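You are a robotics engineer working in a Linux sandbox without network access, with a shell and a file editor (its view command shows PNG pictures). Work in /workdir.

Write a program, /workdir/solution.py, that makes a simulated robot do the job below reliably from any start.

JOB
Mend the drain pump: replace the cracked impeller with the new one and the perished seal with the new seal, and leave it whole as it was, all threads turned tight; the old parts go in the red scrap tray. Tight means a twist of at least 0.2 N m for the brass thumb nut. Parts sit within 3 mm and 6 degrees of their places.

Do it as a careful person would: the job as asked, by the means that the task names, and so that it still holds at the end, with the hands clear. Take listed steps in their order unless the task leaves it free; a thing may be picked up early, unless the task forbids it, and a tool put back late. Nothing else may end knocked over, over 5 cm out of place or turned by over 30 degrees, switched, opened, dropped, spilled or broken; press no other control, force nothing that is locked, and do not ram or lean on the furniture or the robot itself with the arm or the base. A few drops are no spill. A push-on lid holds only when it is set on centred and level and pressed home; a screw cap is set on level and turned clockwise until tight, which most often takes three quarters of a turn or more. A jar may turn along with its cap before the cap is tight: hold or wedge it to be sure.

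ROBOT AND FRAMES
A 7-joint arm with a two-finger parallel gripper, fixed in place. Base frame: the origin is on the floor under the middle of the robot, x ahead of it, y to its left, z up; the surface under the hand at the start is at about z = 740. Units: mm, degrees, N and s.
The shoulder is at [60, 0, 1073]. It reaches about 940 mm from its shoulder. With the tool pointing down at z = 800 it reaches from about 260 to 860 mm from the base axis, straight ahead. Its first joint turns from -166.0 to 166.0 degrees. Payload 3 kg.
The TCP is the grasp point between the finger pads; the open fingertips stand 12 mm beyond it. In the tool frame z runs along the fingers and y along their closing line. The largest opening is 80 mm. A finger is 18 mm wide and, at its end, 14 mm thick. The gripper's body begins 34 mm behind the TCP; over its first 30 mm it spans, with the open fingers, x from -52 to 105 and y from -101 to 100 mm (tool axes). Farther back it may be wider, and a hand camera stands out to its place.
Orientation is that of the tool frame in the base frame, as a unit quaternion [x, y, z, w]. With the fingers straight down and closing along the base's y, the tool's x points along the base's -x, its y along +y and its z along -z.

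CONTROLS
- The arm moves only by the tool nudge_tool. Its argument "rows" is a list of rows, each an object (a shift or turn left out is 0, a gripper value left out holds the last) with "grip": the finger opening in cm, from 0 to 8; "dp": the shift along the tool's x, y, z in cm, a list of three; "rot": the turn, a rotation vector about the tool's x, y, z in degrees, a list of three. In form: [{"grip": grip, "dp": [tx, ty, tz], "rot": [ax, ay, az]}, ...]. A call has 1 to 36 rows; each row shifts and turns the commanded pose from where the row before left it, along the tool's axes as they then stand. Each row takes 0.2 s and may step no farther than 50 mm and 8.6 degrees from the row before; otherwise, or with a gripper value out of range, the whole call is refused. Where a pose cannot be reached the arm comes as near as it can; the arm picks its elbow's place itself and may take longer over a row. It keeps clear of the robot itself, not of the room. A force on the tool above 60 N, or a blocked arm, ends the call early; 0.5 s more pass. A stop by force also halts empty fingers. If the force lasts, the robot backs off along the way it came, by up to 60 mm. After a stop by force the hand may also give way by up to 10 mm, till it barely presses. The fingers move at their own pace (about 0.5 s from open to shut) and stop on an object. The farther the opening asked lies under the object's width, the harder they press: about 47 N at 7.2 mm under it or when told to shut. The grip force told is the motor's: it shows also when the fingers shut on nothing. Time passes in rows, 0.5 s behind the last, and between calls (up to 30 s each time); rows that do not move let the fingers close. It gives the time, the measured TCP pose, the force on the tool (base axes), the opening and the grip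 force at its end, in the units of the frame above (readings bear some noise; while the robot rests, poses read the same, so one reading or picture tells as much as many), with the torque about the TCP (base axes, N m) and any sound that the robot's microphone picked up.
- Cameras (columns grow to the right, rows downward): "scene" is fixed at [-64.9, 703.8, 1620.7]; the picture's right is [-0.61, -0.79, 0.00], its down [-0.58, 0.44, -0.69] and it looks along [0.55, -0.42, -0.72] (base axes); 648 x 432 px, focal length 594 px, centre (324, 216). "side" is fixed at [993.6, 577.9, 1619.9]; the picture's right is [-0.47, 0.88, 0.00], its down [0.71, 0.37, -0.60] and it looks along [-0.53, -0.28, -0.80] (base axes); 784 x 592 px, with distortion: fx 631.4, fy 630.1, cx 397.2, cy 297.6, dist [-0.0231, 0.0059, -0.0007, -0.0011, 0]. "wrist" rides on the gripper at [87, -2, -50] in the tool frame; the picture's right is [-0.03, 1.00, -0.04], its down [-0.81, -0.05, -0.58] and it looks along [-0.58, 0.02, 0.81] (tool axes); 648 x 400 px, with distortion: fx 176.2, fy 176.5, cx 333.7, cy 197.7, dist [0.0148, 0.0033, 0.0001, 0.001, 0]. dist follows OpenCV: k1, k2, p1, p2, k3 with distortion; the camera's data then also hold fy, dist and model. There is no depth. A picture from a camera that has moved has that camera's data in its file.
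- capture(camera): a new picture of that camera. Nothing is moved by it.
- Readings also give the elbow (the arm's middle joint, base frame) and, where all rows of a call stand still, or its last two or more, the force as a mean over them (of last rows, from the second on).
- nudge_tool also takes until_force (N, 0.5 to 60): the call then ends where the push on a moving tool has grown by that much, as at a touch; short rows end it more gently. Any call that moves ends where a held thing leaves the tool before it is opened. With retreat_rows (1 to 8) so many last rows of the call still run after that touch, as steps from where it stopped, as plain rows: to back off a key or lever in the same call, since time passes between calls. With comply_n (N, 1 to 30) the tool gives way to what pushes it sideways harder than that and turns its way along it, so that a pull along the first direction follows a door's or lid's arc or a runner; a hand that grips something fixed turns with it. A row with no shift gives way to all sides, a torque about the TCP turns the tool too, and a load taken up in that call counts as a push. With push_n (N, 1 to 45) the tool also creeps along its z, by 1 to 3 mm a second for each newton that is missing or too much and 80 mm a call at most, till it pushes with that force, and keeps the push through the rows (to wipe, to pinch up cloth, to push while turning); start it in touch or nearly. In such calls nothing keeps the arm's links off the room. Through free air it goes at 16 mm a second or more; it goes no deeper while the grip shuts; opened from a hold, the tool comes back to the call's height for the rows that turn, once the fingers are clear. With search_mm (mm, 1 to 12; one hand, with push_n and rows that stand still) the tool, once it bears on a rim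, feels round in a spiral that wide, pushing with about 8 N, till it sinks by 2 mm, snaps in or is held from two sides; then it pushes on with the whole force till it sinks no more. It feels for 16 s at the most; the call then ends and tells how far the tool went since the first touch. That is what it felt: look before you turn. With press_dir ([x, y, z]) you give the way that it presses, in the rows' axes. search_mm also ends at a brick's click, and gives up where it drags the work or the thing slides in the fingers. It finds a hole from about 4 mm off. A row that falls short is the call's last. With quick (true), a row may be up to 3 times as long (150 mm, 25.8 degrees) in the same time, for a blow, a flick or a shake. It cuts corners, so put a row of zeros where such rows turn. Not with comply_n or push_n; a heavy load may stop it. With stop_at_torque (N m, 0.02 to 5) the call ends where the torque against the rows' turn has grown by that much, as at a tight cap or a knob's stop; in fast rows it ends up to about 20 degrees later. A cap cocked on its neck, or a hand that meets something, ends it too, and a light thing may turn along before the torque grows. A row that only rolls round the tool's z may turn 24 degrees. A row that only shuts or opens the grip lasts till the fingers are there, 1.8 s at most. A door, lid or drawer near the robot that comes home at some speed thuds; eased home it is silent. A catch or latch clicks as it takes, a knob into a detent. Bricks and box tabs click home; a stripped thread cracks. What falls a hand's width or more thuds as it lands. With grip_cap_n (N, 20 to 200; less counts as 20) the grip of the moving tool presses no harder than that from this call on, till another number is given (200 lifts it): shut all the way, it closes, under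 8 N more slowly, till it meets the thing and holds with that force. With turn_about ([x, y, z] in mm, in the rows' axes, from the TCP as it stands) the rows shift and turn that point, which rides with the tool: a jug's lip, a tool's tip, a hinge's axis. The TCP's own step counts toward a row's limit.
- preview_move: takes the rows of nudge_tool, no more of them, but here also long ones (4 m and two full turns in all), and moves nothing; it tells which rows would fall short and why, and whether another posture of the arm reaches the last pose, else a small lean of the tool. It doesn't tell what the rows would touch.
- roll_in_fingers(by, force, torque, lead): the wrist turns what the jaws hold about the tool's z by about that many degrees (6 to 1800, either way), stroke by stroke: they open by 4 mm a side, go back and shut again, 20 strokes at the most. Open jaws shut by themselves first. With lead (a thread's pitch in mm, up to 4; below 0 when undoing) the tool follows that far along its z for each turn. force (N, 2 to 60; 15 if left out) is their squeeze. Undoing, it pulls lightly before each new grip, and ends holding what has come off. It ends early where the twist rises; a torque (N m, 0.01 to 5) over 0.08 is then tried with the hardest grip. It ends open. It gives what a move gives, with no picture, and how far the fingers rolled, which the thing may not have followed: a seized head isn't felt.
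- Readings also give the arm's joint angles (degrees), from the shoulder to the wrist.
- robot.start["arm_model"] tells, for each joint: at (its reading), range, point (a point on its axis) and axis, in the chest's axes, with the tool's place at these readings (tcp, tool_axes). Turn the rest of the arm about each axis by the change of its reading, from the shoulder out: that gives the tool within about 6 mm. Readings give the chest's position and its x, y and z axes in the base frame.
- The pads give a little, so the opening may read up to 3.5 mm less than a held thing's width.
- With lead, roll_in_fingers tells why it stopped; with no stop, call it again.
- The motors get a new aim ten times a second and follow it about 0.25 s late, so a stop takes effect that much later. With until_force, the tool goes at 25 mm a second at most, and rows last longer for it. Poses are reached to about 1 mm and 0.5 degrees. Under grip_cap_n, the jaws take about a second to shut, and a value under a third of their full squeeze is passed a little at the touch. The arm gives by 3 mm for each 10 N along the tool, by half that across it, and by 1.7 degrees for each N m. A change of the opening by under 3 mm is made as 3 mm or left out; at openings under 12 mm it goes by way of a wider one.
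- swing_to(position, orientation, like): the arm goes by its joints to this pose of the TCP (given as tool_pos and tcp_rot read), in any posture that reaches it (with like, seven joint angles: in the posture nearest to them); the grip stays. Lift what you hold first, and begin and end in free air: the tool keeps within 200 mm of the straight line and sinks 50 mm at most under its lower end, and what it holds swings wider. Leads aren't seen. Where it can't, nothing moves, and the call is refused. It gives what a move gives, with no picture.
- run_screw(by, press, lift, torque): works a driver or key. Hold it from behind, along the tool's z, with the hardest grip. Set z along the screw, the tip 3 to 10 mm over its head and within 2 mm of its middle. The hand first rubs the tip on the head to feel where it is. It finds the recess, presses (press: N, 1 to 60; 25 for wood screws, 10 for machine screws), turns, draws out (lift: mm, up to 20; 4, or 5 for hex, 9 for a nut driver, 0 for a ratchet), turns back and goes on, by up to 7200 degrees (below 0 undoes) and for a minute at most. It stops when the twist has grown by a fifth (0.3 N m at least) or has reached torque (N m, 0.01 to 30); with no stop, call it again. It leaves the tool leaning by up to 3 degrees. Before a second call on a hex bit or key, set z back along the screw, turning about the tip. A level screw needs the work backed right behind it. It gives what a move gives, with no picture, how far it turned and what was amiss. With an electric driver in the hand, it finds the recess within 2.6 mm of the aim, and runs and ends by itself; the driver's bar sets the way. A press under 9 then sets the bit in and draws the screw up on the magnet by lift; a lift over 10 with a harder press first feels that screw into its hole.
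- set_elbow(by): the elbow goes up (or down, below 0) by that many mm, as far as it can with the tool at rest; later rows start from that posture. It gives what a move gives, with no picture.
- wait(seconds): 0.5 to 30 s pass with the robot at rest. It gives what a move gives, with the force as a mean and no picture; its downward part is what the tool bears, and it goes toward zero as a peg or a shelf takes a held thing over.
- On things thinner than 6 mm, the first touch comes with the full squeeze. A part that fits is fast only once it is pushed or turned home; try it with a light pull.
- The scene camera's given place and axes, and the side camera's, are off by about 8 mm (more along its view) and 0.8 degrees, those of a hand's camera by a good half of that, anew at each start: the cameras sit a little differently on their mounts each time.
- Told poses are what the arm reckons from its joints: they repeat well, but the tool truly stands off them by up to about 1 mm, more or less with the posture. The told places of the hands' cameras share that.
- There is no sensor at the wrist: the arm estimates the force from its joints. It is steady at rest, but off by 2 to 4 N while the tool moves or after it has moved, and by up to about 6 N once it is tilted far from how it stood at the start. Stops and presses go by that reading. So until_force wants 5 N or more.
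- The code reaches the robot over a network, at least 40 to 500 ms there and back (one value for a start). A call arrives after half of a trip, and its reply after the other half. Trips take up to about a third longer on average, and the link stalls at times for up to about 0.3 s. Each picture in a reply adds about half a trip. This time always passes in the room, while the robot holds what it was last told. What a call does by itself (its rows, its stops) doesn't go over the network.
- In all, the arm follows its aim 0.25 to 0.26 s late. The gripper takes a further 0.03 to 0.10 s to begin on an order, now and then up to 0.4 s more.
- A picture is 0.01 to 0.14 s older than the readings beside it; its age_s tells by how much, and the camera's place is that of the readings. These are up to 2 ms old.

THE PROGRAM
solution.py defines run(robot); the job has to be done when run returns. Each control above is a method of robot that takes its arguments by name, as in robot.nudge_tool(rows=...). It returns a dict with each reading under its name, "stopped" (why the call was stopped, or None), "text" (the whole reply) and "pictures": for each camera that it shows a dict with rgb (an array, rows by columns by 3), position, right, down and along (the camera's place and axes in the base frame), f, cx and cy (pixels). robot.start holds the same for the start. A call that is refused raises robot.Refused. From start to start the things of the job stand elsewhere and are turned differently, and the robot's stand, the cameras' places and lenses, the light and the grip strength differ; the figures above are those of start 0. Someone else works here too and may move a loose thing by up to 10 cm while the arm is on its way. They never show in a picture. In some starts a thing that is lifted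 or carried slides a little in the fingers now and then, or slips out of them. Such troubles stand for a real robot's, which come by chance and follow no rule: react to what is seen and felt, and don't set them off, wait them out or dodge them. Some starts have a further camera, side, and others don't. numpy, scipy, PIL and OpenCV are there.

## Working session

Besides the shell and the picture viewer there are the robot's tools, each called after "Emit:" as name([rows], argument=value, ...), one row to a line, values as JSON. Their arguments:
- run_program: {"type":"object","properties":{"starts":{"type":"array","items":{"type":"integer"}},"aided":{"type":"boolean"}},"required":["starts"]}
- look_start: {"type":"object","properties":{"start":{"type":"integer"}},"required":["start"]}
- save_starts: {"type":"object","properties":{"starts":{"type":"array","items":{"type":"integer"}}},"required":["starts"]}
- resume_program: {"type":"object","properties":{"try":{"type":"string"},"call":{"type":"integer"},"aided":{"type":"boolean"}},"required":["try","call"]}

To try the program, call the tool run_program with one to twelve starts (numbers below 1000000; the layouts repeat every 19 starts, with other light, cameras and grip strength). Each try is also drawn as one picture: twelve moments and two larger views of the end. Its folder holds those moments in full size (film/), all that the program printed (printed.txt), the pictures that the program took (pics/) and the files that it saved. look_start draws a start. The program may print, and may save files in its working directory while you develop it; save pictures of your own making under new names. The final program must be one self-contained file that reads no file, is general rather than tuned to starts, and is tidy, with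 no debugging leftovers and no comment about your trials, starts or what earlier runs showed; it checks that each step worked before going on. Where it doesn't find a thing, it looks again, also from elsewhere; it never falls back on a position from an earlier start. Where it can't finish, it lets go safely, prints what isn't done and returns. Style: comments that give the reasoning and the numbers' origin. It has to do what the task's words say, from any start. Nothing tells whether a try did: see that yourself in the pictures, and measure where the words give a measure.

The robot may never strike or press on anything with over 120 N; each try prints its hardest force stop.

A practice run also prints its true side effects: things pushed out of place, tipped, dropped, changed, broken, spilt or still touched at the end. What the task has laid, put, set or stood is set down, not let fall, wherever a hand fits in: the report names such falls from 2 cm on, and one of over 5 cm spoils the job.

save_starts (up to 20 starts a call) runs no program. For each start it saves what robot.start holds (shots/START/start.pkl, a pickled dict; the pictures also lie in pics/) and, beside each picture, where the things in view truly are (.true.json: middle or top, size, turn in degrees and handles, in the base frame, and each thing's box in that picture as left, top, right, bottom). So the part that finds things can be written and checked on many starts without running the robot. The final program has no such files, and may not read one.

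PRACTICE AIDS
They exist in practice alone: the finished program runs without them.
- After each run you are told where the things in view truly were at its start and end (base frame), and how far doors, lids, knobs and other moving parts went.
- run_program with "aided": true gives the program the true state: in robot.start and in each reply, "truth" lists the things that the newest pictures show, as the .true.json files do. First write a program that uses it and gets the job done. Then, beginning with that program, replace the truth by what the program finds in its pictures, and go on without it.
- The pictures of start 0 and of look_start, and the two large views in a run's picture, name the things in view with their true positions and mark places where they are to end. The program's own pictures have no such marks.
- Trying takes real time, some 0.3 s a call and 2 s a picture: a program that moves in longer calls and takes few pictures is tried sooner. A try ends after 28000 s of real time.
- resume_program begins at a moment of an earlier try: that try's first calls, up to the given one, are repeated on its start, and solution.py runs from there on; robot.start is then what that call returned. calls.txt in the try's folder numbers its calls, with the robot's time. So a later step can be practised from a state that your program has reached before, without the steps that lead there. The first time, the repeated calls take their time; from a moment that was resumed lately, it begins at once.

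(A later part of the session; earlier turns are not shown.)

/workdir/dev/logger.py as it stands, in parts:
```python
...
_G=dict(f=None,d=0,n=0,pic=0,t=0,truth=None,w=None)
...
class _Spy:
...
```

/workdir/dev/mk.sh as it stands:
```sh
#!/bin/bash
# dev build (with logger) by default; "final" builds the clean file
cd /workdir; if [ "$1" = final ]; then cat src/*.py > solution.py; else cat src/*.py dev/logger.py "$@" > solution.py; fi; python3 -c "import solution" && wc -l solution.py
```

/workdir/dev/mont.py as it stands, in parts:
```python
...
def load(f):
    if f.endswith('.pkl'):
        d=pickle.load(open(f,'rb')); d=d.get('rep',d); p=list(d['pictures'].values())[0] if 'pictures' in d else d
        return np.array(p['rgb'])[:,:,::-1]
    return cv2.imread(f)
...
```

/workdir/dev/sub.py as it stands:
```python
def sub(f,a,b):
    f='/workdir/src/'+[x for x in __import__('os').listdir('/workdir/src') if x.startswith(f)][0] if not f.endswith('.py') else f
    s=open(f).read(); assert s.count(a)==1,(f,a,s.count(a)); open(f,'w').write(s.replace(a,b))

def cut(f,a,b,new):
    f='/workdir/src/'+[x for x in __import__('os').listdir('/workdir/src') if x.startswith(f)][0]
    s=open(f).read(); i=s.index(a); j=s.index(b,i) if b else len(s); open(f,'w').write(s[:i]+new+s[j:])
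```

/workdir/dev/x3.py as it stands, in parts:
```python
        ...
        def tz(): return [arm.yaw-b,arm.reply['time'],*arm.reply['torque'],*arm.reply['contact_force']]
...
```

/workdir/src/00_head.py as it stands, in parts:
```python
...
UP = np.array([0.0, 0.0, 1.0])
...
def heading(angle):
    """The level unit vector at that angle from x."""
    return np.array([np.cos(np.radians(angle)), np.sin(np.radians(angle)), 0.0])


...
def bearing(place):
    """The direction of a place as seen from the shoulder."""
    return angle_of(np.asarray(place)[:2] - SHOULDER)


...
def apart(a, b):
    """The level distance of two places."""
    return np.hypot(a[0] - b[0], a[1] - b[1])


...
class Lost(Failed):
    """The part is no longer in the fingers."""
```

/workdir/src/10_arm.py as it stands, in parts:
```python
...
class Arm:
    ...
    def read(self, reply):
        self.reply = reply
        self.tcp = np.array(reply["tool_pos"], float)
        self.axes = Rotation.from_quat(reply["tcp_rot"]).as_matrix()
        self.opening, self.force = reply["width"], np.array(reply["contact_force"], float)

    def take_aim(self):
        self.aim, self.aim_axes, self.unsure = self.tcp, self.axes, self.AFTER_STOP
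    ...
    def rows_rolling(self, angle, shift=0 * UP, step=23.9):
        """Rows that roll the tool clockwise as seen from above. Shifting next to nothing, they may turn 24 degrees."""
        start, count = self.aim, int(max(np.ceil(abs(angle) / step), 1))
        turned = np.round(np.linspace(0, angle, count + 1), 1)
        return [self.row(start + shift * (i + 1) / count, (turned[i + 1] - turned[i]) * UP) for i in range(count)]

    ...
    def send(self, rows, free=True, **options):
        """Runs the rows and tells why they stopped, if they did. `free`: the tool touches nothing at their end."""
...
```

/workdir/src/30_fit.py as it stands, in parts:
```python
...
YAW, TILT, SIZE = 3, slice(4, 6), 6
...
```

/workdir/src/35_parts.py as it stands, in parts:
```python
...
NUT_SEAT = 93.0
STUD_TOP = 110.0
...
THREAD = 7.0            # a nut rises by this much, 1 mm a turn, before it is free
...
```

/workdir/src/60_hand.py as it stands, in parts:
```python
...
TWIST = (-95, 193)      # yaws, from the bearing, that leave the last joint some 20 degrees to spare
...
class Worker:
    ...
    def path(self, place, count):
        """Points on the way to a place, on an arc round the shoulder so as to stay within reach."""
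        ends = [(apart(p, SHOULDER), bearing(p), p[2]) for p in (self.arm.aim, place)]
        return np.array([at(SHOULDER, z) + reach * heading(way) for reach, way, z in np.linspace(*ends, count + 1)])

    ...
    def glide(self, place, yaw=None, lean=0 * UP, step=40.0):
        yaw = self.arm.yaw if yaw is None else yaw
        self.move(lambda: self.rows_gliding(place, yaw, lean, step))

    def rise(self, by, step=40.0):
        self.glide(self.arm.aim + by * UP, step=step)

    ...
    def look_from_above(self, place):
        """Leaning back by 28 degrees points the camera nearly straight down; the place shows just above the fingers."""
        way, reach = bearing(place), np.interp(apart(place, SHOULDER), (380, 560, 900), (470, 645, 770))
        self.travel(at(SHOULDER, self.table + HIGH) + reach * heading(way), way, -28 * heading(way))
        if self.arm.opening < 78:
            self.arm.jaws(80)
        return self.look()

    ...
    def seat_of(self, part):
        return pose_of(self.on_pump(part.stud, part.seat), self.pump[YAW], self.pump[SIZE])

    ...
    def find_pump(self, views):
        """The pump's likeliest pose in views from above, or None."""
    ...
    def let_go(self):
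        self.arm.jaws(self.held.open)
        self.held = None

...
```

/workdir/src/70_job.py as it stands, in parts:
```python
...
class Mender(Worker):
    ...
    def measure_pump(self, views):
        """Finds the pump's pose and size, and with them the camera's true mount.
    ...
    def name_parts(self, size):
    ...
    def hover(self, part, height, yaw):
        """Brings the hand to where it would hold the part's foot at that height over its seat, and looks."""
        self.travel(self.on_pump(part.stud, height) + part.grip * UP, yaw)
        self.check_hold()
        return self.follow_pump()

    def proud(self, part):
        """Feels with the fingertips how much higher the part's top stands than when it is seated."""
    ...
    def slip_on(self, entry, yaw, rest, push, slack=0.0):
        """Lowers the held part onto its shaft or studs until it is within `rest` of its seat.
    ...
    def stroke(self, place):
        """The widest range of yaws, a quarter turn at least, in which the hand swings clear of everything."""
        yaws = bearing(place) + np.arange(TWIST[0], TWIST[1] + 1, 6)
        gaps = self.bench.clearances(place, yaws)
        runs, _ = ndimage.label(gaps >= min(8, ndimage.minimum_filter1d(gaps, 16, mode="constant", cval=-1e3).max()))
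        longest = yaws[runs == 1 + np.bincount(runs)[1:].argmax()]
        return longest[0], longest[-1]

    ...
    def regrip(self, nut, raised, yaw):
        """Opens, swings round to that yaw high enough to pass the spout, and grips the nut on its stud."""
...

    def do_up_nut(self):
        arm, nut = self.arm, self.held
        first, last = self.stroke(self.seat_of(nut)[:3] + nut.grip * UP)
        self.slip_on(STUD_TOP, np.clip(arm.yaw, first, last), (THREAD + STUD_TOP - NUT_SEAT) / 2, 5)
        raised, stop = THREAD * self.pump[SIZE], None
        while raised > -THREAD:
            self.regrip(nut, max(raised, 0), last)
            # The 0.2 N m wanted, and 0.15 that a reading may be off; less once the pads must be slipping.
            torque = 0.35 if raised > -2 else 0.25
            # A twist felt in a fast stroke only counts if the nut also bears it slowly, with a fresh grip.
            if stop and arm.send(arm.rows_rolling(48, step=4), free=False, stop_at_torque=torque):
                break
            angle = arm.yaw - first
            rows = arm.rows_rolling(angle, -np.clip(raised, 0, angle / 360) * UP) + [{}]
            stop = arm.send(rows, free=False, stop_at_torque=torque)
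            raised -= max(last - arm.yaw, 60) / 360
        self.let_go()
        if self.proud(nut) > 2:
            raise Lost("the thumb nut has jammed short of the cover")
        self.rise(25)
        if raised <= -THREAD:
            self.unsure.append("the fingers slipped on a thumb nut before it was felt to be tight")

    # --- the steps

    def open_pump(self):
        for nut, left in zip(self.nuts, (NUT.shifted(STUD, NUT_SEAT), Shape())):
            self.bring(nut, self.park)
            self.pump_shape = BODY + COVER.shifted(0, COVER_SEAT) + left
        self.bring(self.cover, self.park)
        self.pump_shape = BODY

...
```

```bash
cd /workdir && grep -n '^ *#' runs/061_start122/log.txt | sed -e 's/T:.*brass-nut/NUT/' | cut -c1-210 | awk '{$1=$1};1' | sed -n 30,130p
```

```text
47:#30 t817.7 n3 [531.8, 580.6, 845.0] [ 0.2 -0. 116.7] F [-2.8, 1.2, 1.0] Tz 0.05 w 28.5 g 59.4 q 25.3 -54.5
48:#31 t819.2 n3 [531.8, 580.6, 844.9] [ 0.4 0.1 118.3] F [-6.6, -4.0, 1.8] Tz 0.19 w 28.5 g 59.0 q 25.6 -55.9
49:#32 t820.4 n3 [531.8, 580.6, 844.9] [ 0.4 0.1 120.3] F [-4.4, -0.5, 1.2] Tz 0.16 w 28.5 g 59.4 q 25.9 -57.8
50:#33 t821.6 n3 [531.8, 580.6, 844.9] [ 0.3 0.2 122.5] F [-4.8, -4.6, 2.9] Tz 0.22 w 28.5 g 58.8 q 26.2 -59.8
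51:#34 t823.0 n3 [531.7, 580.6, 844.9] [ 0.2 -0.1 124.5] F [-0.7, 2.6, 0.9] Tz 0.11 w 28.5 g 59.7 q 26.6 -61.7
52:#35 t824.2 n3 [531.7, 580.6, 844.9] [ 0.2 -0.2 126.7] F [-5.0, -4.1, 3.2] Tz 0.3 w 28.5 g 58.9 q 26.9 -63.8
53:#36 t825.4 n3 [531.7, 580.6, 844.9] [ 0.3 -0. 128.7] F [-3.9, -0.7, 0.3] Tz 0.14 w 28.5 g 59.4 q 27.2 -65.6
54:#37 t826.8 n3 [531.7, 580.5, 844.9] [ 0.4 0. 130.5] F [-5.0, -2.1, 0.7] Tz 0.1 w 28.5 g 59.1 q 27.4 -67.3
55:#38 t828.0 n3 [531.7, 580.5, 844.9] [ 0.4 0. 132.8] F [-5.3, -1.5, 1.7] Tz 0.24 w 28.5 g 59.3 q 27.8 -69.4
56:#39 t829.2 n3 [531.6, 580.5, 844.9] [ 0.3 -0. 134.7] F [-4.9, -1.9, 0.9] Tz 0.26 w 28.5 g 58.8 q 28.1 -71.3
57:#40 t830.6 n3 [531.6, 580.5, 844.9] [ 0.3 -0. 136.6] F [-4.8, -2.7, 1.0] Tz 0.26 w 28.5 g 59.1 q 28.4 -72.9
58:#41 t831.8 n3 [531.6, 580.5, 844.9] [ 0.3 -0. 138.3] F [-3.8, -3.2, 1.7] Tz 0.25 w 28.5 g 58.9 q 28.6 -74.6
59:#42 t833.0 n3 [531.6, 580.4, 844.9] [ 0.3 -0.1 140.6] F [-4.9, -2.8, 1.0] Tz 0.29 w 28.5 g 58.4 q 29.0 -76.8
60:#43 t834.4 n3 [531.6, 580.4, 844.9] [ 0.3 -0.1 142.4] F [-4.5, -1.7, 1.3] Tz 0.31 w 28.5 g 58.2 q 29.2 -78.5
61:#44 t835.6 n3 [531.5, 580.4, 845.0] [ 0.3 -0.1 144.7] F [-5.3, -2.2, 0.0] Tz 0.32 w 28.5 g 59.0 q 29.6 -80.6
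62:#45 t836.8 n3 [531.5, 580.4, 845.0] [ 0.3 -0.2 146.6] F [-6.6, -2.9, 0.6] Tz 0.19 w 28.5 g 58.2 q 29.9 -82.5
63:#46 t838.2 n3 [531.5, 580.3, 845.0] [ 0.3 -0.2 148.5] F [-4.2, -1.4, 1.9] Tz 0.34 w 28.5 g 59.0 q 30.2 -84.2
64:#47 t839.4 n3 [531.5, 580.3, 845.0] [ 0.3 -0.3 150.5] F [-4.3, -1.2, 0.7] Tz 0.31 w 28.5 g 59.4 q 30.5 -86.2
65:#48 t840.6 n3 [531.5, 580.3, 845.0] [ 0.4 -0.1 152.3] F [-3.7, 0.6, 0.1] Tz 0.32 w 28.5 g 58.5 q 30.8 -87.9
66:#49 t842.0 n3 [531.5, 580.3, 845.0] [ 0.4 -0.4 150.8] F [-3.5, 1.6, 1.2] Tz 0.36 w 28.5 g 58.9 q 30.5 -86.5
67:#50 t843.2 n3 [531.5, 580.3, 845.0] [ 0.5 -0.3 148.8] F [-3.2, -0.9, -0.3] Tz 0.35 w 28.5 g 59.5 q 30.2 -84.5
68:#51 t844.5 n3 [531.6, 580.4, 845.0] [ 0.6 -0.2 146.6] F [-4.0, -1.9, -0.4] Tz 0.3 w 28.5 g 59.4 q 29.9 -82.7
69:#52 t845.8 n3 [531.6, 580.4, 845.0] [ 0.6 -0.3 144.8] F [-4.1, 0.8, 0.4] Tz 0.3 w 28.5 g 59.3 q 29.6 -81.1
70:#53 t847.0 n3 [531.6, 580.4, 845.0] [ 0.6 -0.3 142.5] F [-2.9, -0.1, 0.8] Tz 0.28 w 28.5 g 59.6 q 29.2 -78.9
71:#54 t848.2 n3 [531.6, 580.4, 845.0] [ 0.6 -0.3 140.5] F [-2.3, -0.3, 0.7] Tz 0.26 w 28.5 g 59.4 q 28.9 -77.1
72:#55 t849.6 n3 [531.7, 580.5, 845.0] [ 0.7 -0.3 138.7] F [-4.6, -0.1, 0.5] Tz 0.29 w 28.5 g 59.2 q 28.7 -75.4
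73:#56 t850.8 n3 [531.7, 580.5, 845.0] [ 0.8 -0.4 136.9] F [-3.3, -0.8, 2.6] Tz 0.33 w 28.5 g 58.7 q 28.4 -73.8
74:#57 t852.0 n3 [531.7, 580.5, 845.0] [ 0.7 -0.3 134.6] F [-4.5, -3.1, 3.4] Tz 0.31 w 28.5 g 58.9 q 28.0 -71.6
75:#58 t853.4 n3 [531.8, 580.5, 845.0] [ 0.8 -0.3 132.7] F [-5.9, -2.2, 3.1] Tz 0.11 w 28.5 g 59.0 q 27.7 -69.8
76:#59 t854.6 n3 [531.8, 580.5, 844.9] [ 0.7 -0.2 131. ] F [-3.7, -2.4, 2.2] Tz 0.23 w 28.5 g 59.0 q 27.4 -68.1
77:#60 t855.8 n3 [531.8, 580.6, 844.9] [ 0.7 -0.2 128.8] F [-3.8, -4.4, 2.8] Tz 0.25 w 28.5 g 58.9 q 27.0 -66.1
78:#61 t857.2 n3 [531.8, 580.6, 844.9] [ 0.7 -0.1 126.8] F [-4.5, -0.5, 0.7] Tz 0.19 w 28.5 g 58.9 q 26.6 -64.1
79:#62 t858.4 n3 [531.8, 580.6, 844.9] [ 0.5 -0.2 124.6] F [-1.4, 1.5, 0.4] Tz 0.07 w 28.5 g 59.3 q 26.3 -62.2
80:#63 t859.6 n3 [531.9, 580.6, 844.9] [ 0.5 0. 122.9] F [-5.5, 1.5, 0.7] Tz 0.25 w 28.5 g 59.4 q 26.0 -60.5
81:#64 t861.0 n3 [531.9, 580.6, 844.9] [ 0.3 0. 120.5] F [-1.8, 0.3, 0.4] Tz 0.16 w 28.5 g 59.0 q 25.5 -58.2
82:#65 t862.2 n3 [531.9, 580.6, 844.8] [ 0.3 0. 118.8] F [-5.4, -1.2, 1.2] Tz 0.19 w 28.1 g 59.3 q 25.3 -56.6
83:#66 t863.4 n3 [531.9, 580.6, 844.8] [ 0.4 0.1 116.8] F [-2.7, 1.6, 1.0] Tz 0.06 w 28.1 g 59.0 q 24.9 -54.7
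84:#67 t864.8 n3 [532.0, 580.6, 844.8] [ 0.2 -0.1 114.7] F [-3.1, -0.4, -0.4] Tz 0.06 w 28.1 g 59.4 q 24.7 -52.9
85:#68 t866.0 n3 [532.0, 580.6, 844.8] [ 0.1 -0.3 112.8] F [-2.8, -1.2, 2.4] Tz 0.18 w 28.1 g 59.1 q 24.4 -51.1
86:#69 t867.1 n3 [532.0, 580.6, 844.7] [ 0.2 -0.3 110.7] F [-6.4, -3.9, 1.8] Tz 0.18 w 28.1 g 58.6 q 24.0 -49.3
87:#70 t868.7 n3 [532.1, 580.6, 844.7] [ 0.1 -0.3 109. ] F [-4.2, -3.5, 2.0] Tz 0.13 w 28.1 g 58.8 q 23.7 -47.5
88:#71 t869.9 n3 [532.1, 580.6, 844.7] [ 0.1 -0.2 106.7] F [1.9, 2.5, 0.7] Tz 0.0 w 28.1 g 59.0 q 23.3 -45.4
89:#72 t871.1 n3 [532.1, 580.6, 844.6] [ 0.2 -0.3 105. ] F [0.2, -1.9, 1.2] Tz 0.3 w 28.1 g 59.2 q 23.1 -43.8
90:#73 t872.5 n3 [532.1, 580.6, 844.5] [ 0.2 -0.4 103. ] F [-0.2, -2.4, 2.9] Tz 0.29 w 28.1 g 58.9 q 22.8 -42.1
91:#74 t873.7 n3 [532.2, 580.6, 844.5] [ 0.3 -0.4 101. ] F [-3.1, -3.5, 3.6] Tz 0.32 w 28.1 g 58.8 q 22.4 -40.2
92:#75 t874.9 n3 [532.1, 580.6, 844.5] [ 0.1 -0.2 98.9] F [3.5, 3.5, 1.0] Tz -0.23 w 28.1 g 58.6 q 22.0 -38.2
93:#76 t876.3 n3 [532.1, 580.6, 844.5] [-0.1 -0.1 96.9] F [2.5, -0.5, -0.7] Tz 0.2 w 28.1 g 59.1 q 21.6 -36.3
94:#77 t877.5 n3 [532.0, 580.6, 844.4] [ 0.1 -0.1 94.9] F [-0.1, -0.6, 0.8] Tz 0.38 w 28.1 g 58.6 q 21.3 -34.5
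95:#78 t878.7 n3 [532.0, 580.6, 844.3] [-0. -0.2 92.9] F [4.0, 2.5, -0.3] Tz -0.03 w 28.1 g 59.3 q 20.9 -32.6
96:#79 t880.1 n3 [532.0, 580.6, 844.4] [-0. -0.2 91.1] F [4.0, 1.8, 1.4] Tz -0.02 w 28.1 g 59.5 q 20.6 -30.8
97:#80 t881.4 n3 [532.1, 580.6, 844.3] [ 0.1 -0.1 88.9] F [2.4, 1.5, 0.7] Tz 0.19 w 28.5 g 59.4 q 20.2 -28.8
98:#81 t882.6 n3 [532.1, 580.6, 844.3] [ 0. -0.2 87.2] F [2.7, 0.6, 0.8] Tz 0.08 w 28.5 g 58.8 q 19.9 -27.2
99:#82 t884.0 n3 [532.1, 580.6, 844.3] [ 0.1 -0.1 85.1] F [2.2, 0.5, 0.1] Tz 0.14 w 28.5 g 58.7 q 19.6 -25.3
100:#83 t885.3 n3 [532.1, 580.6, 844.3] [ 0.2 0. 83.1] F [2.5, 0.2, 0.2] Tz 0.35 w 28.5 g 59.0 q 19.3 -23.5
101:#84 t886.5 n3 [532.2, 580.6, 844.4] [ 0.2 0. 81.2] F [1.6, -0.7, 0.5] Tz 0.56 w 28.5 g 59.1 q 18.9 -21.8
102:#85 t887.9 n3 [532.2, 580.7, 844.3] [ 0.2 0.1 79.1] F [-1.4, -1.6, 1.8] Tz 0.85 w 28.5 g 58.8 q 18.6 -19.9
103:#86 t889.1 n3 [532.3, 580.7, 844.3] [ 0.2 0.1 77.2] F [1.4, -0.5, 0.5] Tz 0.23 w 28.5 g 59.3 q 18.3 -18.1
104:#87 t890.3 n3 [532.3, 580.7, 844.4] [ 0.3 0.2 75.5] F [0.9, 0.5, -0.3] Tz 0.4 w 28.5 g 59.0 q 18.0 -16.5
105:#88 t891.7 n3 [532.3, 580.7, 844.3] [ 0.2 0.1 73.6] F [-1.3, 1.8, 0.8] Tz 0.74 w 28.5 g 58.6 q 17.6 -14.8
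106:#89 t892.9 n3 [532.3, 580.6, 844.3] [ 0.2 0. 71.7] F [2.3, 1.0, 0.2] Tz 0.55 w 28.5 g 58.7 q 17.3 -12.9
107:#90 t894.1 n3 [532.3, 580.4, 844.3] [ 0.1 0.1 69.8] F [0.0, 1.4, -0.6] Tz 0.7 w 28.5 g 58.8 q 16.9 -11.2
108:#91 t895.5 n3 [532.3, 580.4, 844.4] [ 0. 0. 70.] F [-0.1, -0.7, -0.3] Tz -0.34 w 28.5 g 59.2 q 17.0 -11.4
109:#92 t896.7 n3 [532.2, 580.4, 844.4] [ 0. -0.2 72. ] F [0.3, 0.5, 1.5] Tz -0.28 w 28.5 g 58.9 q 17.3 -13.2
110:#93 t897.9 n3 [532.2, 580.4, 844.4] [-0.1 -0.2 74.1] F [-2.6, -1.7, 0.8] Tz 0.16 w 28.5 g 58.6 q 17.6 -15.1
111:#94 t899.3 n3 [532.2, 580.4, 844.4] [-0.2 -0.3 75.8] F [-0.8, -1.1, 1.5] Tz -0.13 w 28.5 g 59.4 q 17.9 -16.6
112:#95 t900.5 n3 [532.1, 580.3, 844.4] [-0.1 -0.2 78.3] F [0.9, -1.4, 0.9] Tz 0.0 w 28.1 g 59.4 q 18.3 -19.0
113:#96 t901.7 n3 [532.1, 580.3, 844.4] [-0.1 -0.3 80.2] F [1.7, -0.6, 0.7] Tz -0.15 w 28.1 g 59.0 q 18.7 -20.7
114:#97 t903.1 n3 [532.1, 580.1, 844.4] [-0.1 -0.1 82.3] F [-0.5, -1.6, 1.4] Tz 0.22 w 28.1 g 59.2 q 19.0 -22.7
115:#98 t904.3 n3 [532.1, 580.1, 844.4] [-0.1 -0.3 84.2] F [-0.7, -1.0, 0.8] Tz -0.06 w 27.7 g 59.0 q 19.3 -24.5
116:#99 t905.5 n3 [532.0, 580.1, 844.4] [-0.2 -0.3 85.9] F [2.0, 0.2, 0.7] Tz -0.5 w 27.7 g 58.8 q 19.6 -25.9
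117:#100 t906.9 n3 [532.0, 580.1, 844.4] [-0.1 -0.1 88.1] F [-0.4, -1.3, 1.0] Tz -0.14 w 27.7 g 59.6 q 20.0 -28.0
118:#101 t908.1 n3 [532.0, 580.1, 844.3] [-0.1 -0.2 90.1] F [2.6, 1.7, 1.6] Tz -0.32 w 27.7 g 58.6 q 20.3 -29.9
119:#102 t909.3 n3 [532.2, 580.0, 844.4] [-0.1 -0.2 91.9] F [-1.4, -1.5, 0.5] Tz 0.27 w 27.7 g 58.9 q 20.6 -31.6
120:#103 t910.7 n3 [532.1, 580.1, 844.3] [ 0.1 -0.1 94.2] F [-3.7, -5.8, 4.3] Tz -0.07 w 27.7 g 59.6 q 21.0 -33.8
121:#104 t911.9 n3 [532.1, 580.1, 844.3] [ 0.3 -0. 95.9] F [-3.1, -0.4, 0.5] Tz 0.04 w 27.7 g 59.2 q 21.3 -35.5
122:#105 t913.2 n3 [532.1, 580.1, 844.3] [ 0.4 0.1 98.2] F [-1.6, 0.4, 0.5] Tz -0.25 w 27.7 g 59.0 q 21.7 -37.6
123:#106 t914.5 n3 [532.0, 580.1, 844.4] [ 0.1 0.1 99.9] F [-0.1, 3.0, 0.6] Tz -0.23 w 27.7 g 59.4 q 21.9 -39.1
124:#107 t915.8 n3 [532.0, 580.1, 844.4] [ 0.3 0.1 102.3] F [-3.9, 1.6, 0.1] Tz -0.14 w 27.7 g 58.6 q 22.3 -41.4
125:#108 t917.0 n3 [532.0, 580.1, 844.4] [ 0.2 0.1 104.2] F [-9.5, -4.7, 2.7] Tz 0.28 w 27.7 g 59.4 q 22.5 -43.0
126:#109 t918.3 n3 [532.0, 580.1, 844.4] [ 0.4 0. 106.4] F [-4.8, -0.1, 0.6] Tz 0.18 w 27.7 g 58.8 q 23.0 -45.3
127:#110 t919.5 n3 [531.9, 580.1, 844.4] [ 0.2 0.1 108.4] F [-6.4, -1.2, 0.7] Tz 0.11 w 27.7 g 58.8 q 23.2 -47.0
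128:#111 t920.8 n3 [531.9, 580.1, 844.4] [ 0.4 0. 110.4] F [-0.9, 1.0, 2.5] Tz 0.05 w 27.7 g 59.0 q 23.6 -49.0
129:#112 t922.1 n3 [531.9, 580.1, 844.4] [ 0.1 0.2 112.4] F [-6.5, -6.6, 3.4] Tz 0.36 w 27.7 g 58.9 q 23.8 -50.8
130:#113 t923.3 n3 [532.0, 580.1, 844.4] [ 0.3 0. 114.7] F [-7.4, -4.6, 0.7] Tz 0.19 w 27.7 g 59.4 q 24.3 -52.9
131:#114 t924.6 n3 [532.0, 580.1, 844.4] [ 0.2 0.1 116.5] F [-3.8, -3.5, 1.6] Tz 0.3 w 27.7 g 58.6 q 24.6 -54.6
132:#115 t926.0 n3 [532.0, 580.1, 844.3] [ 0.4 -0. 118.5] F [-2.7, -1.7, 0.9] Tz 0.07 w 27.7 g 58.9 q 24.9 -56.6
133:#116 t927.2 n3 [532.0, 580.1, 844.3] [ 0.3 0. 120.5] F [-5.6, -1.4, 0.1] Tz 0.26 w 27.7 g 59.1 q 25.2 -58.3
134:#117 t928.4 n3 [532.0, 580.1, 844.3] [ 0.4 -0. 122.4] F [-3.1, -0.7, 0.7] Tz 0.03 w 27.7 g 58.6 q 25.6 -60.2
135:#118 t929.8 n3 [532.0, 580.1, 844.3] [ 0.2 -0. 124.3] F [-2.7, 2.4, 1.0] Tz 0.08 w 27.7 g 58.6 q 25.8 -62.0
136:#119 t931.0 n3 [532.0, 580.1, 844.3] [ 0.4 -0. 126.4] F [-4.4, -3.3, 0.3] Tz 0.1 w 27.7 g 58.7 q 26.2 -63.9
137:#120 t932.2 n3 [532.0, 580.1, 844.3] [ 0.4 0. 128.3] F [-3.3, -3.1, -0.1] Tz 0.05 w 27.7 g 59.3 q 26.4 -65.7
138:#121 t933.5 n3 [532.0, 580.1, 844.3] [ 0.4 0. 130.6] F [-3.9, -4.5, 0.2] Tz 0.19 w 27.7 g 58.8 q 26.7 -67.7
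139:#122 t934.8 n3 [532.0, 580.0, 844.3] [ 0.3 -0.2 132.5] F [-2.7, -0.4, 0.5] Tz 0.11 w 27.7 g 58.7 q 27.1 -69.7
140:#123 t936.0 n3 [532.0, 580.0, 844.3] [ 0.4 0. 134.5] F [-5.3, -2.9, 0.7] Tz 0.18 w 27.7 g 58.9 q 27.3 -71.4
141:#124 t937.3 n3 [532.0, 580.0, 844.3] [ 0.3 -0.1 136.7] F [-5.1, -3.1, 0.6] Tz 0.39 w 27.7 g 59.3 q 27.7 -73.5
142:#125 t938.5 n3 [532.0, 580.0, 844.3] [ 0.3 -0. 138.6] F [-5.4, -4.2, 1.0] Tz 0.39 w 27.7 g 58.0 q 28.0 -75.2
143:#126 t939.7 n3 [532.0, 580.0, 844.3] [ 0.3 -0. 140.6] F [-6.0, -4.2, 1.6] Tz 0.44 w 27.7 g 59.0 q 28.3 -77.0
144:#127 t941.1 n3 [532.0, 580.0, 844.3] [ 0.3 -0.1 142.3] F [-6.1, -4.7, 0.5] Tz 0.42 w 27.7 g 58.5 q 28.6 -78.7
145:#128 t942.3 n3 [532.0, 580.0, 844.3] [ 0.3 -0.1 144.4] F [-3.6, -3.0, 0.1] Tz 0.4 w 27.7 g 59.2 q 28.8 -80.6
146:#129 t943.5 n3 [532.0, 580.0, 844.3] [ 0.3 -0.2 146.5] F [-4.3, -3.8, 0.6] Tz 0.29 w 27.7 g 59.1 q 29.1 -82.6
147:#130 t944.9 n3 [532.0, 580.0, 844.3] [ 0.3 -0.2 148.6] F [-6.4, -5.0, -0.3] Tz 0.21 w 27.7 g 59.2 q 29.5 -84.6
```

```bash
cd /workdir && ls runs/059_start122 | head -20; cat runs/059_start122/printed.txt; sed -n 1,5p runs/059_start122/calls.txt | cut -c1-300; wc -l runs/059_start122/calls.txt; cat runs/061_start122/printed.txt | cut -c1-400
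```

```text
calls.txt
film
film.png
pics
printed.txt
solution.py
Trying again, as the thumb nut has jammed short of the cover.
The pump is put together with its new parts.
1 3.2 s nudge_tool
2 3.3 s capture
3 6.0 s nudge_tool
4 6.1 s capture
5 8.8 s nudge_tool
394 runs/059_start122/calls.txt
start 88
94:0.20 100:0.41 106:0.08 111:0.14 117:0.19 123:0.18 129:0.20 135:0.27 141:0.27 146:0.32
141:0.34 135:0.28 129:0.31 123:0.20 117:0.17 111:0.14 104:0.14 99:0.14 93:0.13 87:0.18 81:0.08 76:0.35 71:0.49 70:0.66
70:-0.15 71:-0.09 72:-0.11 76:-0.06 82:-0.09 87:-0.03 94:0.11 100:0.28 106:0.12 112:0.08 118:0.16 124:0.41 130:0.37 136:0.24
-114 True 92 True 4 88
-145 True 115 True 10 106
-110 True 78 True 0 77
-122 True 79 True 2 75
-107 True 93 True 5 88
-77 True 102 True 21 84
-64 True 101 True 8 95
-36 True 63 True 1 63
```

```bash
cd /workdir && cat src/35_parts.py | sed -n 55,96p; python3 -c "
import pickle,numpy as np
np.set_printoptions(suppress=True,precision=2,linewidth=200)
D=pickle.load(open('runs/062_start122/tz.pkl','rb'))
for k in D: 
    a=np.array(D[k]); print(k,'mean %.2f sd %.2f'%(a[:,4].mean(),a[:,4].std())); print(a[:,4])
"; grep -B1 -A2 'STOP' runs/061_start122/log.txt | grep '#' | grep -v ' v[0-9]' | sed -e 's/\[5[0-9.]*, 5[0-9.]*, 8[0-9.]*\]//' -e "s/'stop_at_torque'//" | awk '{$1=$1};1' | cut -c1-130 | head -50
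```

```text
class Part:
    """A part of the pump: how it looks, how it is held, and where it lay when last seen.

    The jaws close on `width`, `side` from the part's axis, with their tips `depth` under its top.
    """

    def __init__(self, name, shape, size, radius, height, width, depth, seat, stud=0.0, side=0.0):
        self.name, self.shape, self.seat, self.stud = name, shape, seat, stud
        self.radius, self.height, self.width, self.side = radius * size, height * size, width * size, side * size
        self.depth, self.grip = depth, self.height - depth + TIP        # grip: the TCP's height over its foot
        self.ring = shape in (SEAL, BLUE_SEAL)
        self.soft = self.ring and not side          # held across, a seal gives way without any force to feel
        if self.soft:
            self.shut, self.open = self.width - 4, self.width + 9       # that holds it and leaves it nearly round
        elif self.ring:
            self.shut, self.open = 1.0, 10.3        # the inner finger just fits between the wall and the shaft
        else:
            self.shut, self.open = 0.0, self.width + 14
        self.least = {NUT: 0.26, COVER: 0.24}.get(shape, 0.165)         # about 60 % of its usual likeness
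        self.mark = 0.0         # how much higher than by the make its top is felt when it is seated
        self.pose = None        # None while it is on the pump or in the hand
        self.yaw = None         # the hand's yaw when it set the part down
        self.in_hand = None     # its foot in tool axes, and its yaw less the tool's

    def grip_place(self, pose, yaw):
        """Where the TCP holds the part that lies at that pose. The pads bear 8 mm beyond the TCP."""
        if is_tumbled(pose):
            return placed(TUMBLES[self.shape][0] * UP, pose) + 7 * UP
        pads = self.side * heading(yaw + 90) + (self.grip - 8) * UP
        return pose[:3] + turn([*pose[TILT], 0]) @ pads + 8 * UP

    def tumbled_poses(self, upright):
        """The ways that it could lie tumbled where it was thought to stand."""
        held, rests = TUMBLES.get(self.shape, (0, {}))
        for tilt, height in rests.items():
            for way in range(0, 360, 30 if tilt < 180 else 360):
                pose = pose_of(0 * UP, way, upright[SIZE])
                pose[TILT] = tilt * heading(way)[:2]
                pose[:3] = upright[:3] - at(placed(12 * UP, pose), placed(held * UP, pose)[2] - height * pose[SIZE])
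                yield pose
0 mean 0.26 sd 0.10
[0.38 0.25 0.35 0.25 0.17 0.33 0.34 0.39 0.24 0.18 0.35 0.35 0.27 0.42 0.26 0.2  0.3  0.37 0.16 0.14 0.27 0.43 0.46 0.19 0.29 0.33 0.24 0.28 0.44 0.19 0.19 0.25 0.14 0.28 0.38 0.26 0.15 0.32 0.21
 0.12 0.07 0.25 0.23 0.1  0.15]
1 mean 0.21 sd 0.10
[ 0.31  0.31  0.29  0.37  0.32  0.1   0.14  0.26  0.17  0.29  0.13  0.27  0.3   0.29  0.2   0.23  0.41  0.42  0.31  0.26 -0.04  0.24  0.19  0.11  0.11  0.33  0.15  0.22  0.23  0.2   0.29  0.22  0.07
  0.16  0.25  0.23  0.07  0.13  0.01  0.18  0.05  0.17  0.11  0.14  0.18]
2 mean 0.21 sd 0.08
[0.23 0.12 0.21 0.15 0.29 0.33 0.23 0.12 0.12 0.34 0.41 0.26 0.2  0.12 0.14 0.29 0.27 0.19 0.27 0.   0.14 0.18 0.17 0.13 0.17 0.17 0.27 0.31 0.37 0.28 0.16 0.2  0.3  0.21 0.15 0.21 0.17 0.12 0.26
 0.15 0.26 0.22 0.33 0.26 0.17]
3 mean 0.23 sd 0.10
[0.1  0.24 0.19 0.16 0.25 0.15 0.03 0.37 0.34 0.11 0.22 0.27 0.15 0.23 0.27 0.24 0.25 0.44 0.17 0.19 0.31 0.23 0.23 0.13 0.29 0.36 0.3  0.27 0.15 0.12 0.19 0.15 0.4  0.26 0.43 0.18 0.02 0.14 0.23
 0.34 0.29 0.44 0.17 0.25 0.11]
4 mean 0.16 sd 0.08
[0.07 0.05 0.06 0.11 0.1  0.1  0.05 0.06 0.03 0.08 0.11 0.14 0.19 0.19 0.23 0.19 0.28 0.3  0.23 0.24 0.12 0.2  0.2  0.26 0.2  0.19 0.17 0.21 0.24 0.22]
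5 mean 0.21 sd 0.01
[0.22 0.23 0.22 0.21 0.21 0.22 0.21 0.2  0.2  0.2  0.2  0.21]
jaw mean 0.20 sd 0.01
[0.21 0.21 0.2  0.2  0.19 0.2  0.2  0.2  0.2  0.2  0.21 0.19]
#14 t795.7 n8 {'until_force': 6.0} [-0.2 0.2 48.2] F [0.1, -1.0, 0.7] Tz 0.55 w 15.6 g 0.0 q 15.1 6.8 STOP in row 6: touch
#138 t965.1 n14 {: 0.35} [-0.1 -0.1 84.5] F [0.3, 0.0, 0.9] Tz 0.1 w 28.1 g 58.5 q 19.0 -24.9 STOP in row 8: torque
#139 t968.7 n11 [ 0. -0.4 -118.7] F [0.0, -0.2, 0.3] Tz 0.33 w 35.3 g 0.0 q 41.8 -172.4
#141 t970.8 n12 {: 0.35} [ -0. -0.3 -123.7] F [1.9, 0.9, 1.2] Tz -0.01 w 28.5 g 58.6 q 41.1 -167.6 STOP in row 3: torque
#142 t975.2 n16 [ -0.2 0.1 -46.8] F [-0.2, -1.0, 0.7] Tz 0.23 w 35.3 g 0.0 q -4.9 95.2
#147 t987.6 n14 {: 0.35} [ 0.3 0.1 140.8] F [-3.1, -3.8, 4.1] Tz 0.17 w 28.5 g 59.1 q 25.8 -78.3 STOP in row 5: torque
#148 t990.9 n9 [ 0.5 -0.1 -119.3] F [0.5, 0.2, 0.4] Tz 0.14 w 35.3 g 0.1 q 40.0 -171.8
#150 t993.5 n12 {: 0.35} [ 0.3 0. -129.4] F [0.7, -2.1, 1.2] Tz 0.16 w 28.5 g 58.8 q 38.6 -162.4 STOP in row 4: torque
#151 t997.5 n16 [ 0.2 -0.1 -47. ] F [0.9, 0.0, 0.3] Tz 0.27 w 35.3 g 0.1 q -6.6 95.0
#156 t1010.1 n14 {: 0.35} [ 0. 0. 63.2] F [-0.7, -3.0, 0.3] Tz 0.09 w 27.7 g 58.7 q 12.0 -6.7 STOP in row 10: torque
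#157 t1013.5 n12 [ 0.1 -0.1 -118.7] F [0.3, -0.2, 0.7] Tz 0.3 w 35.7 g 0.1 q 39.7 -173.0
#159 t1015.7 n12 {: 0.35} [ 0.1 -0.1 -119.3] F [-1.1, -0.6, 1.9] Tz 0.03 w 27.7 g 58.9 q 39.5 -172.3 STOP in row 2: torque
#160 t1020.2 n17 [ -0.1 -0.2 -46.8] F [0.9, -0.1, 0.6] Tz 0.49 w 35.7 g 0.0 q -7.2 94.5
#165 t1032.6 n14 {: 0.35} [ 0.1 -0.1 71. ] F [0.8, 1.4, 0.0] Tz -0.28 w 28.1 g 58.7 q 13.1 -14.1 STOP in row 9: torque
#166 t1036.0 n12 [ -0.1 0.1 -118.8] F [0.5, -1.3, 1.6] Tz 0.05 w 35.3 g 0.1 q 39.6 -173.0
#168 t1038.2 n12 {: 0.35} [ 0. 0. -121.5] F [0.2, -0.5, 1.6] Tz -0.08 w 27.7 g 59.2 q 39.1 -170.4 STOP in row 3: torque
#169 t1042.4 n16 [ 0.1 0. -46.4] F [-0.6, -2.2, 1.0] Tz 0.09 w 35.7 g 0.1 q -7.3 94.0
#174 t1055.9 n14 {: 0.35} [ 0.1 -0.4 79.6] F [-2.1, -1.6, 2.1] Tz 0.25 w 27.7 g 59.4 q 14.5 -22.2 STOP in row 8: torque
#175 t1059.9 n11 [ -0. 0.2 -119. ] F [-0.9, 0.1, 1.0] Tz 0.33 w 35.7 g 0.0 q 39.4 -172.7
#177 t1062.3 n12 {: 0.35} [ 0.1 0.1 -124.5] F [0.0, 0.9, 0.3] Tz 0.14 w 28.5 g 59.1 q 38.6 -167.5 STOP in row 3: torque
#178 t1066.3 n16 [ 0.3 -0. -47. ] F [-0.2, -0.4, 0.5] Tz 0.35 w 35.3 g 0.2 q -7.4 94.5
#183 t1079.5 n14 {: 0.35} [-0.1 0.1 58.7] F [-0.5, 1.2, 0.9] Tz 0.0 w 27.7 g 58.4 q 10.7 -2.8 STOP in row 9: torque
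#184 t1082.9 n12 [ -0.1 -0.2 -119.1] F [0.3, -0.1, -1.2] Tz 0.34 w 35.7 g 0.2 q 39.3 -172.8
#186 t1087.0 n12 {: 0.35} [ -0.1 -0.1 -140.1] F [-0.9, -1.3, 0.2] Tz -0.15 w 27.7 g 58.7 q 36.3 -152.9 STOP in row 6: torque
#187 t1091.1 n16 [ -0.3 0. -46.9] F [1.3, -2.0, 0.8] Tz 0.25 w 35.7 g 0.1 q -7.5 94.3
#192 t1104.4 n14 {: 0.35} [-0.1 -0.2 45.3] F [1.3, -0.4, 1.3] Tz 0.31 w 28.5 g 59.1 q 8.3 9.7 STOP in row 10: torque
#193 t1107.8 n13 [ 0.1 -0.2 -119.1] F [0.0, -1.0, 1.3] Tz 0.37 w 35.3 g 0.1 q 39.3 -172.7
#195 t1110.2 n12 {: 0.35} [ 0. 0. -127.8] F [0.3, -0.5, 0.6] Tz 0.1 w 27.7 g 59.2 q 38.1 -164.5 STOP in row 3: torque
#196 t1114.6 n16 [ -0.2 0.2 -46.8] F [0.7, -0.7, -0.3] Tz 0.16 w 35.7 g 0.1 q -7.3 94.2
#201 t1127.6 n14 {: 0.35} [ -0.1 -0.1 -13.1] F [0.4, -1.0, -0.1] Tz 0.22 w 28.1 g 59.0 q -1.5 63.3 STOP in row 13: torque
#202 t1131.4 n15 [ -0.4 0.1 -118.7] F [1.0, -0.5, 0.0] Tz 0.14 w 35.7 g 0.0 q 39.9 -173.0
#204 t1133.5 n12 {: 0.35} [ -0.3 0.2 -120.4] F [0.7, 0.5, -0.2] Tz -0.68 w 28.5 g 59.1 q 39.6 -171.4 STOP in row 2: torque
#205 t1134.7 n2 [ -0.4 0.1 -119.1] F [0.0, -1.5, 0.3] Tz 0.17 w 42.6 g 0.0 q 39.7 -172.6
#206 t1135.7 n2 [530.6, 579.8, 924.2] [ 0.1 -0.2 -119. ] F [0.2, -0.5, -0.9] Tz 0.25 w 42.6 g 0.1 q 42.3 -173.9
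```

```bash
cd /workdir && python3 - <<'E'
import sys; sys.path.insert(0,'dev')
from sub import *
sub('10','''        self.opening, self.force = reply["width"], np.array(reply["contact_force"], float)
''','''        self.opening, self.force = reply["width"], np.array(reply["contact_force"], float)
        self.twist = -self.axes[:, 2] @ reply["torque"]         # against a clockwise roll
''')
cut('70','    def do_up_nut(self):','    # --- the steps','''    def nip_up(self, nut, raised, yaw):
        """Tightens the nut in short turns, and tells whether it has come to bear the twist that is wanted.

        A reading may be off by all of that twist, anew after each move, but is steady at rest: so the twist is
        taken as what the reading loses when the jaws open. On the cover it grows by 0.02 N m with each degree.
        """
        arm, twists = self.arm, [0.0]
        while len(twists) < 6 or (twists[-1] > 0.1 and len(twists) < 10):
            self.regrip(nut, raised, yaw)
            arm.send(arm.rows_rolling(15, step=3) + [{}], free=False)
            loaded = arm.twist
            self.let_go()
            twists.append(loaded - arm.twist)
            if twists[-1] > 1.3 * TIGHT and twists[-1] + twists[-2] > 2.6 * TIGHT:
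                return True
        return False

    def do_up_nut(self):
        arm, nut = self.arm, self.held
        first, last = self.stroke(self.seat_of(nut)[:3] + nut.grip * UP)
        self.slip_on(STUD_TOP, np.clip(arm.yaw, first, last), (THREAD + STUD_TOP - NUT_SEAT) / 2, 5)
        raised, tight = THREAD * self.pump[SIZE], False
        while raised > -THREAD / 2 and not tight:
            self.regrip(nut, max(raised, 0), last)
            angle = arm.yaw - first
            rows = arm.rows_rolling(angle, -np.clip(raised, 0, angle / 360) * UP) + [{}]
            # A lower limit would trip on the readings' own error. After a stop the hand turns the nut back a little.
            stop = arm.send(rows, free=False, stop_at_torque=0.35)
            raised -= (last - arm.yaw) / 360
            if stop or raised < -0.5:
                tight = self.nip_up(nut, max(raised, 0), max(arm.yaw, first + 15))
                raised -= 0.2
        self.let_go()
        if self.proud(nut) > 2:
            raise Lost("the thumb nut has jammed short of the cover")
        self.rise(25)
        if not tight:
            self.unsure.append("the fingers slipped on a thumb nut before it was felt to be tight")

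''')
E
grep -n "THREAD\b.*=" src/35_parts.py | head; sed -n 1,30p src/35_parts.py; cat dev/sub.py; python3 -c "
import pickle,glob
f=sorted(glob.glob('runs/061_start122/v*.pkl'))[-1]
d=pickle.load(open(f,'rb'))
for t in d['rep']['truth']:
    if 'nut' in t['name']: print(t)
"; sed -n 335,394p runs/059_start122/calls.txt | grep -v 'nudge_tool$' | cut -c1-150
```

```text
34:THREAD = 7.0            # a nut rises by this much, 1 mm a turn, before it is free


class Brass(Shape):
    """Many things have round edges, so a nut must also be yellower than what lies round it."""

    def yellowness(self, view, pixels):
        """About 1.1 for brass and 0.5 at most for tables. The copper coils and the tray are too red to count."""
        _, red, blue = np.moveaxis(sample(view.tones, pixels), -1, 0)
        return -blue - 2 * np.maximum(red - 0.45, 0)

    def evidence(self, view, pixels):
        spots = cv2.morphologyEx(self.yellowness(view, pixels), cv2.MORPH_TOPHAT, disc(12))
        return super().evidence(view, pixels) * np.minimum(cv2.dilate(spots, disc(2)), 0.5)

    def likeness(self, views, pose):
        circles = placed(circle_round(14 * UP, (8, 27)), pose).reshape(2, -1, 3)        # on it, and round it
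        contrasts = [np.subtract(*np.median(self.yellowness(view, view.project(circles)), 1))
                     for view in views if sample(view.clear, view.project(circles))[0].mean() > 0.5]
        return super().likeness(views, pose) * np.clip(np.median(contrasts or [0]) / 0.3, 0, 1)


# The pump's make, measured from pictures, at size 1. All its parts scale together.
STUD = 55.0             # from the pump's axis to either stud
BASE = 12.0             # the base plate's top; heights are above the pump's foot
SHOULDER_TOP = 80.0     # the seal lies here, round a low lip
COVER_SEAT = 87.0
NUT_SEAT = 93.0
STUD_TOP = 110.0
SPOUT_TOP = 127.6
IMPELLER_SEAT = 70.3
def sub(f,a,b):
    f='/workdir/src/'+[x for x in __import__('os').listdir('/workdir/src') if x.startswith(f)][0] if not f.endswith('.py') else f
    s=open(f).read(); assert s.count(a)==1,(f,a,s.count(a)); open(f,'w').write(s.replace(a,b))

def cut(f,a,b,new):
    f='/workdir/src/'+[x for x in __import__('os').listdir('/workdir/src') if x.startswith(f)][0]
    s=open(f).read(); i=s.index(a); j=s.index(b,i) if b else len(s); open(f,'w').write(s[:i]+new+s[j:])
{'name': 'brass thumb nut', 'centre': [533.0, 580.0, 835.0], 'size': [30.0, 30.0, 17.0], 'yaw': 88.0, 'tilt': 0, 'foot_top_z': [826.0, 843.0]}
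{'name': 'brass thumb nut', 'centre': [544.0, 469.0, 835.0], 'size': [30.0, 30.0, 17.0], 'yaw': -38.0, 'tilt': 0, 'foot_top_z': [826.0, 843.0]}
338 644.2 s capture
359 687.2 s capture
```

```bash
cd /workdir && python3 - <<'E'
import sys; sys.path.insert(0,'dev')
from sub import *
sub('35','''THREAD = 7.0            # a nut rises by this much, 1 mm a turn, before it is free
''','''THREAD = 7.0            # a nut rises by this much, 1 mm a turn, before it is free
TIGHT = 0.2             # N m, the task's figure
''')
E
cat > dev/x3.py <<'E'
def run(robot):
    _G.update(f=open('log.txt','w'),d=0,n=0,pic=0); robot=_Spy(robot)
    try:
        w=Mender(robot); _G['w']=w; arm=w.arm
        p=np.array([538.,524,0])
        views=[w.look_from_above(p+d*heading(bearing(p)+90)) for d in (-120,0,120)]
        w.pump=w.find_pump(views); w.measure_pump(views); w.name_parts(w.pump[SIZE])
        rng=np.random.default_rng(1)
        for nut in sorted(w.nuts,key=lambda n:-w.seat_of(n)[1]):
            seat=w.seat_of(nut); b=bearing(seat); first,last=b+TWIST[0],b+TWIST[1]
            def ty(): return min((t for t in robot.r.capture('wrist')['truth'] if 'nut' in t['name']),key=lambda t:apart(t['centre'],seat))['yaw']
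            w.hover(nut,nut.seat+40,b); w.glide(seat[:3]+(nut.grip+12)*UP)
            lg=w.let_go; out=[]
            def let_go():
                a=arm.twist; lg(); out.append('%.2f@%d'%(a-arm.twist,ty()))
            w.let_go=let_go
            print('nut',ty())
            for k in range(5):
                arm.send([{}],free=False,grip_cap_n=200 if k<3 else 22)
                w.regrip(nut,0,first); u=rng.uniform(100,260)
                arm.send(arm.rows_rolling(-8,step=2)+arm.rows_rolling(-32,step=4)+arm.rows_rolling(40-u,.4*UP)+[{}],free=False)
                w.regrip(nut,.4,last)
                stop=arm.send(arm.rows_rolling(arm.yaw-first,-.4*UP)+[{}],free=False,stop_at_torque=.35)
                y=ty(); out.clear()
                ok=w.nip_up(nut,0,max(arm.yaw,first+15))
                print(k,bool(stop),y,ok,*out)
            w.let_go=lg; w.rise(50)
    except Exception: print(_tb.format_exc()[-500:])
E
dev/mk.sh dev/x3.py
```

```text
1956 solution.py
```

Emit:
resume_program(try="059_start122", call=394, aided=true)

```text
start 122: the program ran to its end; ended at 809 s after 21 calls; force stops 0; side effects: the hand isn't clear of pump nut0; picture: runs/063_start122/film.png
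truly, at the start (base frame, mm): drain pump middle [540.0, 525.0, 787.0], turned -84.0 degrees; new impeller middle [386.0, 321.0, 749.0], turned -46.0 degrees; new seal middle [636.0, 236.0, 747.0], turned -71.0 degrees; pump cover middle [540.0, 525.0, 840.0], turned -84.0 degrees; brass thumb nut middle [534.0, 580.0, 835.0], turned -84.0 degrees; brass thumb nut middle [545.0, 469.0, 835.0], turned -84.0 degrees; pump scrap top [483.0, 749.0, 736.0], turned -116.0 degrees; hand cream tube middle [342.0, 480.0, 824.0], turned -126.0 degrees
truly, at the end (base frame, mm): drain pump middle [538.0, 524.0, 787.0], turned -84.0 degrees; pump cover middle [538.0, 525.0, 840.0], turned -84.0 degrees; brass thumb nut middle [533.0, 580.0, 835.0], turned 88.0 degrees; brass thumb nut middle [544.0, 469.0, 835.0], turned -38.0 degrees; cracked impeller middle [427.0, 748.0, 753.0], turned -80.0 degrees; perished seal middle [508.0, 719.0, 739.0], turned -117.0 degrees; pump scrap top [483.0, 749.0, 736.0], turned -116.0 degrees; red scrap tray middle [483.0, 749.0, 745.0], turned -116.0 degrees; hand cream tube middle [342.0, 480.0, 824.0], turned -126.0 degrees; spares board middle [591.0, 221.0, 737.0], turned -71.0 degrees
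Traceback (most recent call last):
  File "solution.py", line 1945, in run
    print('nut',ty())
                ~~^^
  File "solution.py", line 1939, in ty
    def ty(): return min((t for t in robot.r.capture('wrist')['truth'] if 'nut' in t['name']),key=lambda t:apart(t['centre'],seat))['yaw']
                                     ~~~~~~~~~~~~~~~^^^^^^^^^
TypeError: Robot.__getattr__.<locals>.call() takes 0 positional arguments but 1 was given
```

```bash
cd /workdir && sed -i "s/capture('wrist')/capture(camera='wrist')/; s/w.hover(nut,nut.seat+40,b); w.glide/w.hover(nut,nut.seat+40,b); arm.jaws(40); w.glide/" dev/x3.py && dev/mk.sh dev/x3.py
```

```text
1956 solution.py
```

Emit:
resume_program(try="059_start122", call=394, aided=true)

```text
start 122: the program ran to its end; ended at 1209 s after 280 calls; force stops 0; side effects: none; picture: runs/064_start122/film.png
truly, at the start (base frame, mm): drain pump middle [540.0, 525.0, 787.0], turned -84.0 degrees; new impeller middle [386.0, 321.0, 749.0], turned -46.0 degrees; new seal middle [636.0, 236.0, 747.0], turned -71.0 degrees; pump cover middle [540.0, 525.0, 840.0], turned -84.0 degrees; brass thumb nut middle [534.0, 580.0, 835.0], turned -84.0 degrees; brass thumb nut middle [545.0, 469.0, 835.0], turned -84.0 degrees; pump scrap top [483.0, 749.0, 736.0], turned -116.0 degrees; hand cream tube middle [342.0, 480.0, 824.0], turned -126.0 degrees
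truly, at the end (base frame, mm): drain pump middle [536.0, 523.0, 787.0], turned -83.0 degrees; new impeller middle [537.0, 522.0, 820.0], turned -81.0 degrees; pump cover middle [537.0, 523.0, 840.0], turned -83.0 degrees; brass thumb nut middle [530.0, 578.0, 835.0], turned 82.0 degrees; brass thumb nut middle [543.0, 467.0, 835.0], turned -48.0 degrees; cracked impeller middle [427.0, 748.0, 753.0], turned -80.0 degrees; perished seal middle [508.0, 719.0, 739.0], turned -117.0 degrees; pump scrap top [483.0, 749.0, 736.0], turned -116.0 degrees; hand cream tube middle [342.0, 480.0, 824.0], turned -126.0 degrees; spares board middle [591.0, 221.0, 737.0], turned -71.0 degrees; red scrap tray middle [483.0, 749.0, 745.0], turned -116.0 degrees; peaches jar middle [908.0, 250.0, 794.0], turned -160.0 degrees
nut 88.0
0 True 70.0 True 0.83@60
1 True 114.0 True 0.41@100 0.46@85
2 True 102.0 True 0.33@88 0.34@78
3 True 82.0 False 0.20@82 0.15@81 0.16@81 0.16@81 0.15@81 0.21@80 0.07@80
4 True 86.0 False 0.22@85 0.20@84 0.20@84 0.32@83 0.15@83 0.24@83 0.19@82 0.08@82
nut -36.0
0 True -22.0 True 0.57@-36
1 True -18.0 True 0.42@-33 0.49@-37
2 True -37.0 True 0.90@-48
3 True -48.0 False 0.21@-48 0.14@-48 0.14@-48 0.14@-48 0.17@-48 0.15@-48 0.06@-48
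4 True -48.0 True 0.13@-48 0.27@-48 0.29@-48
```

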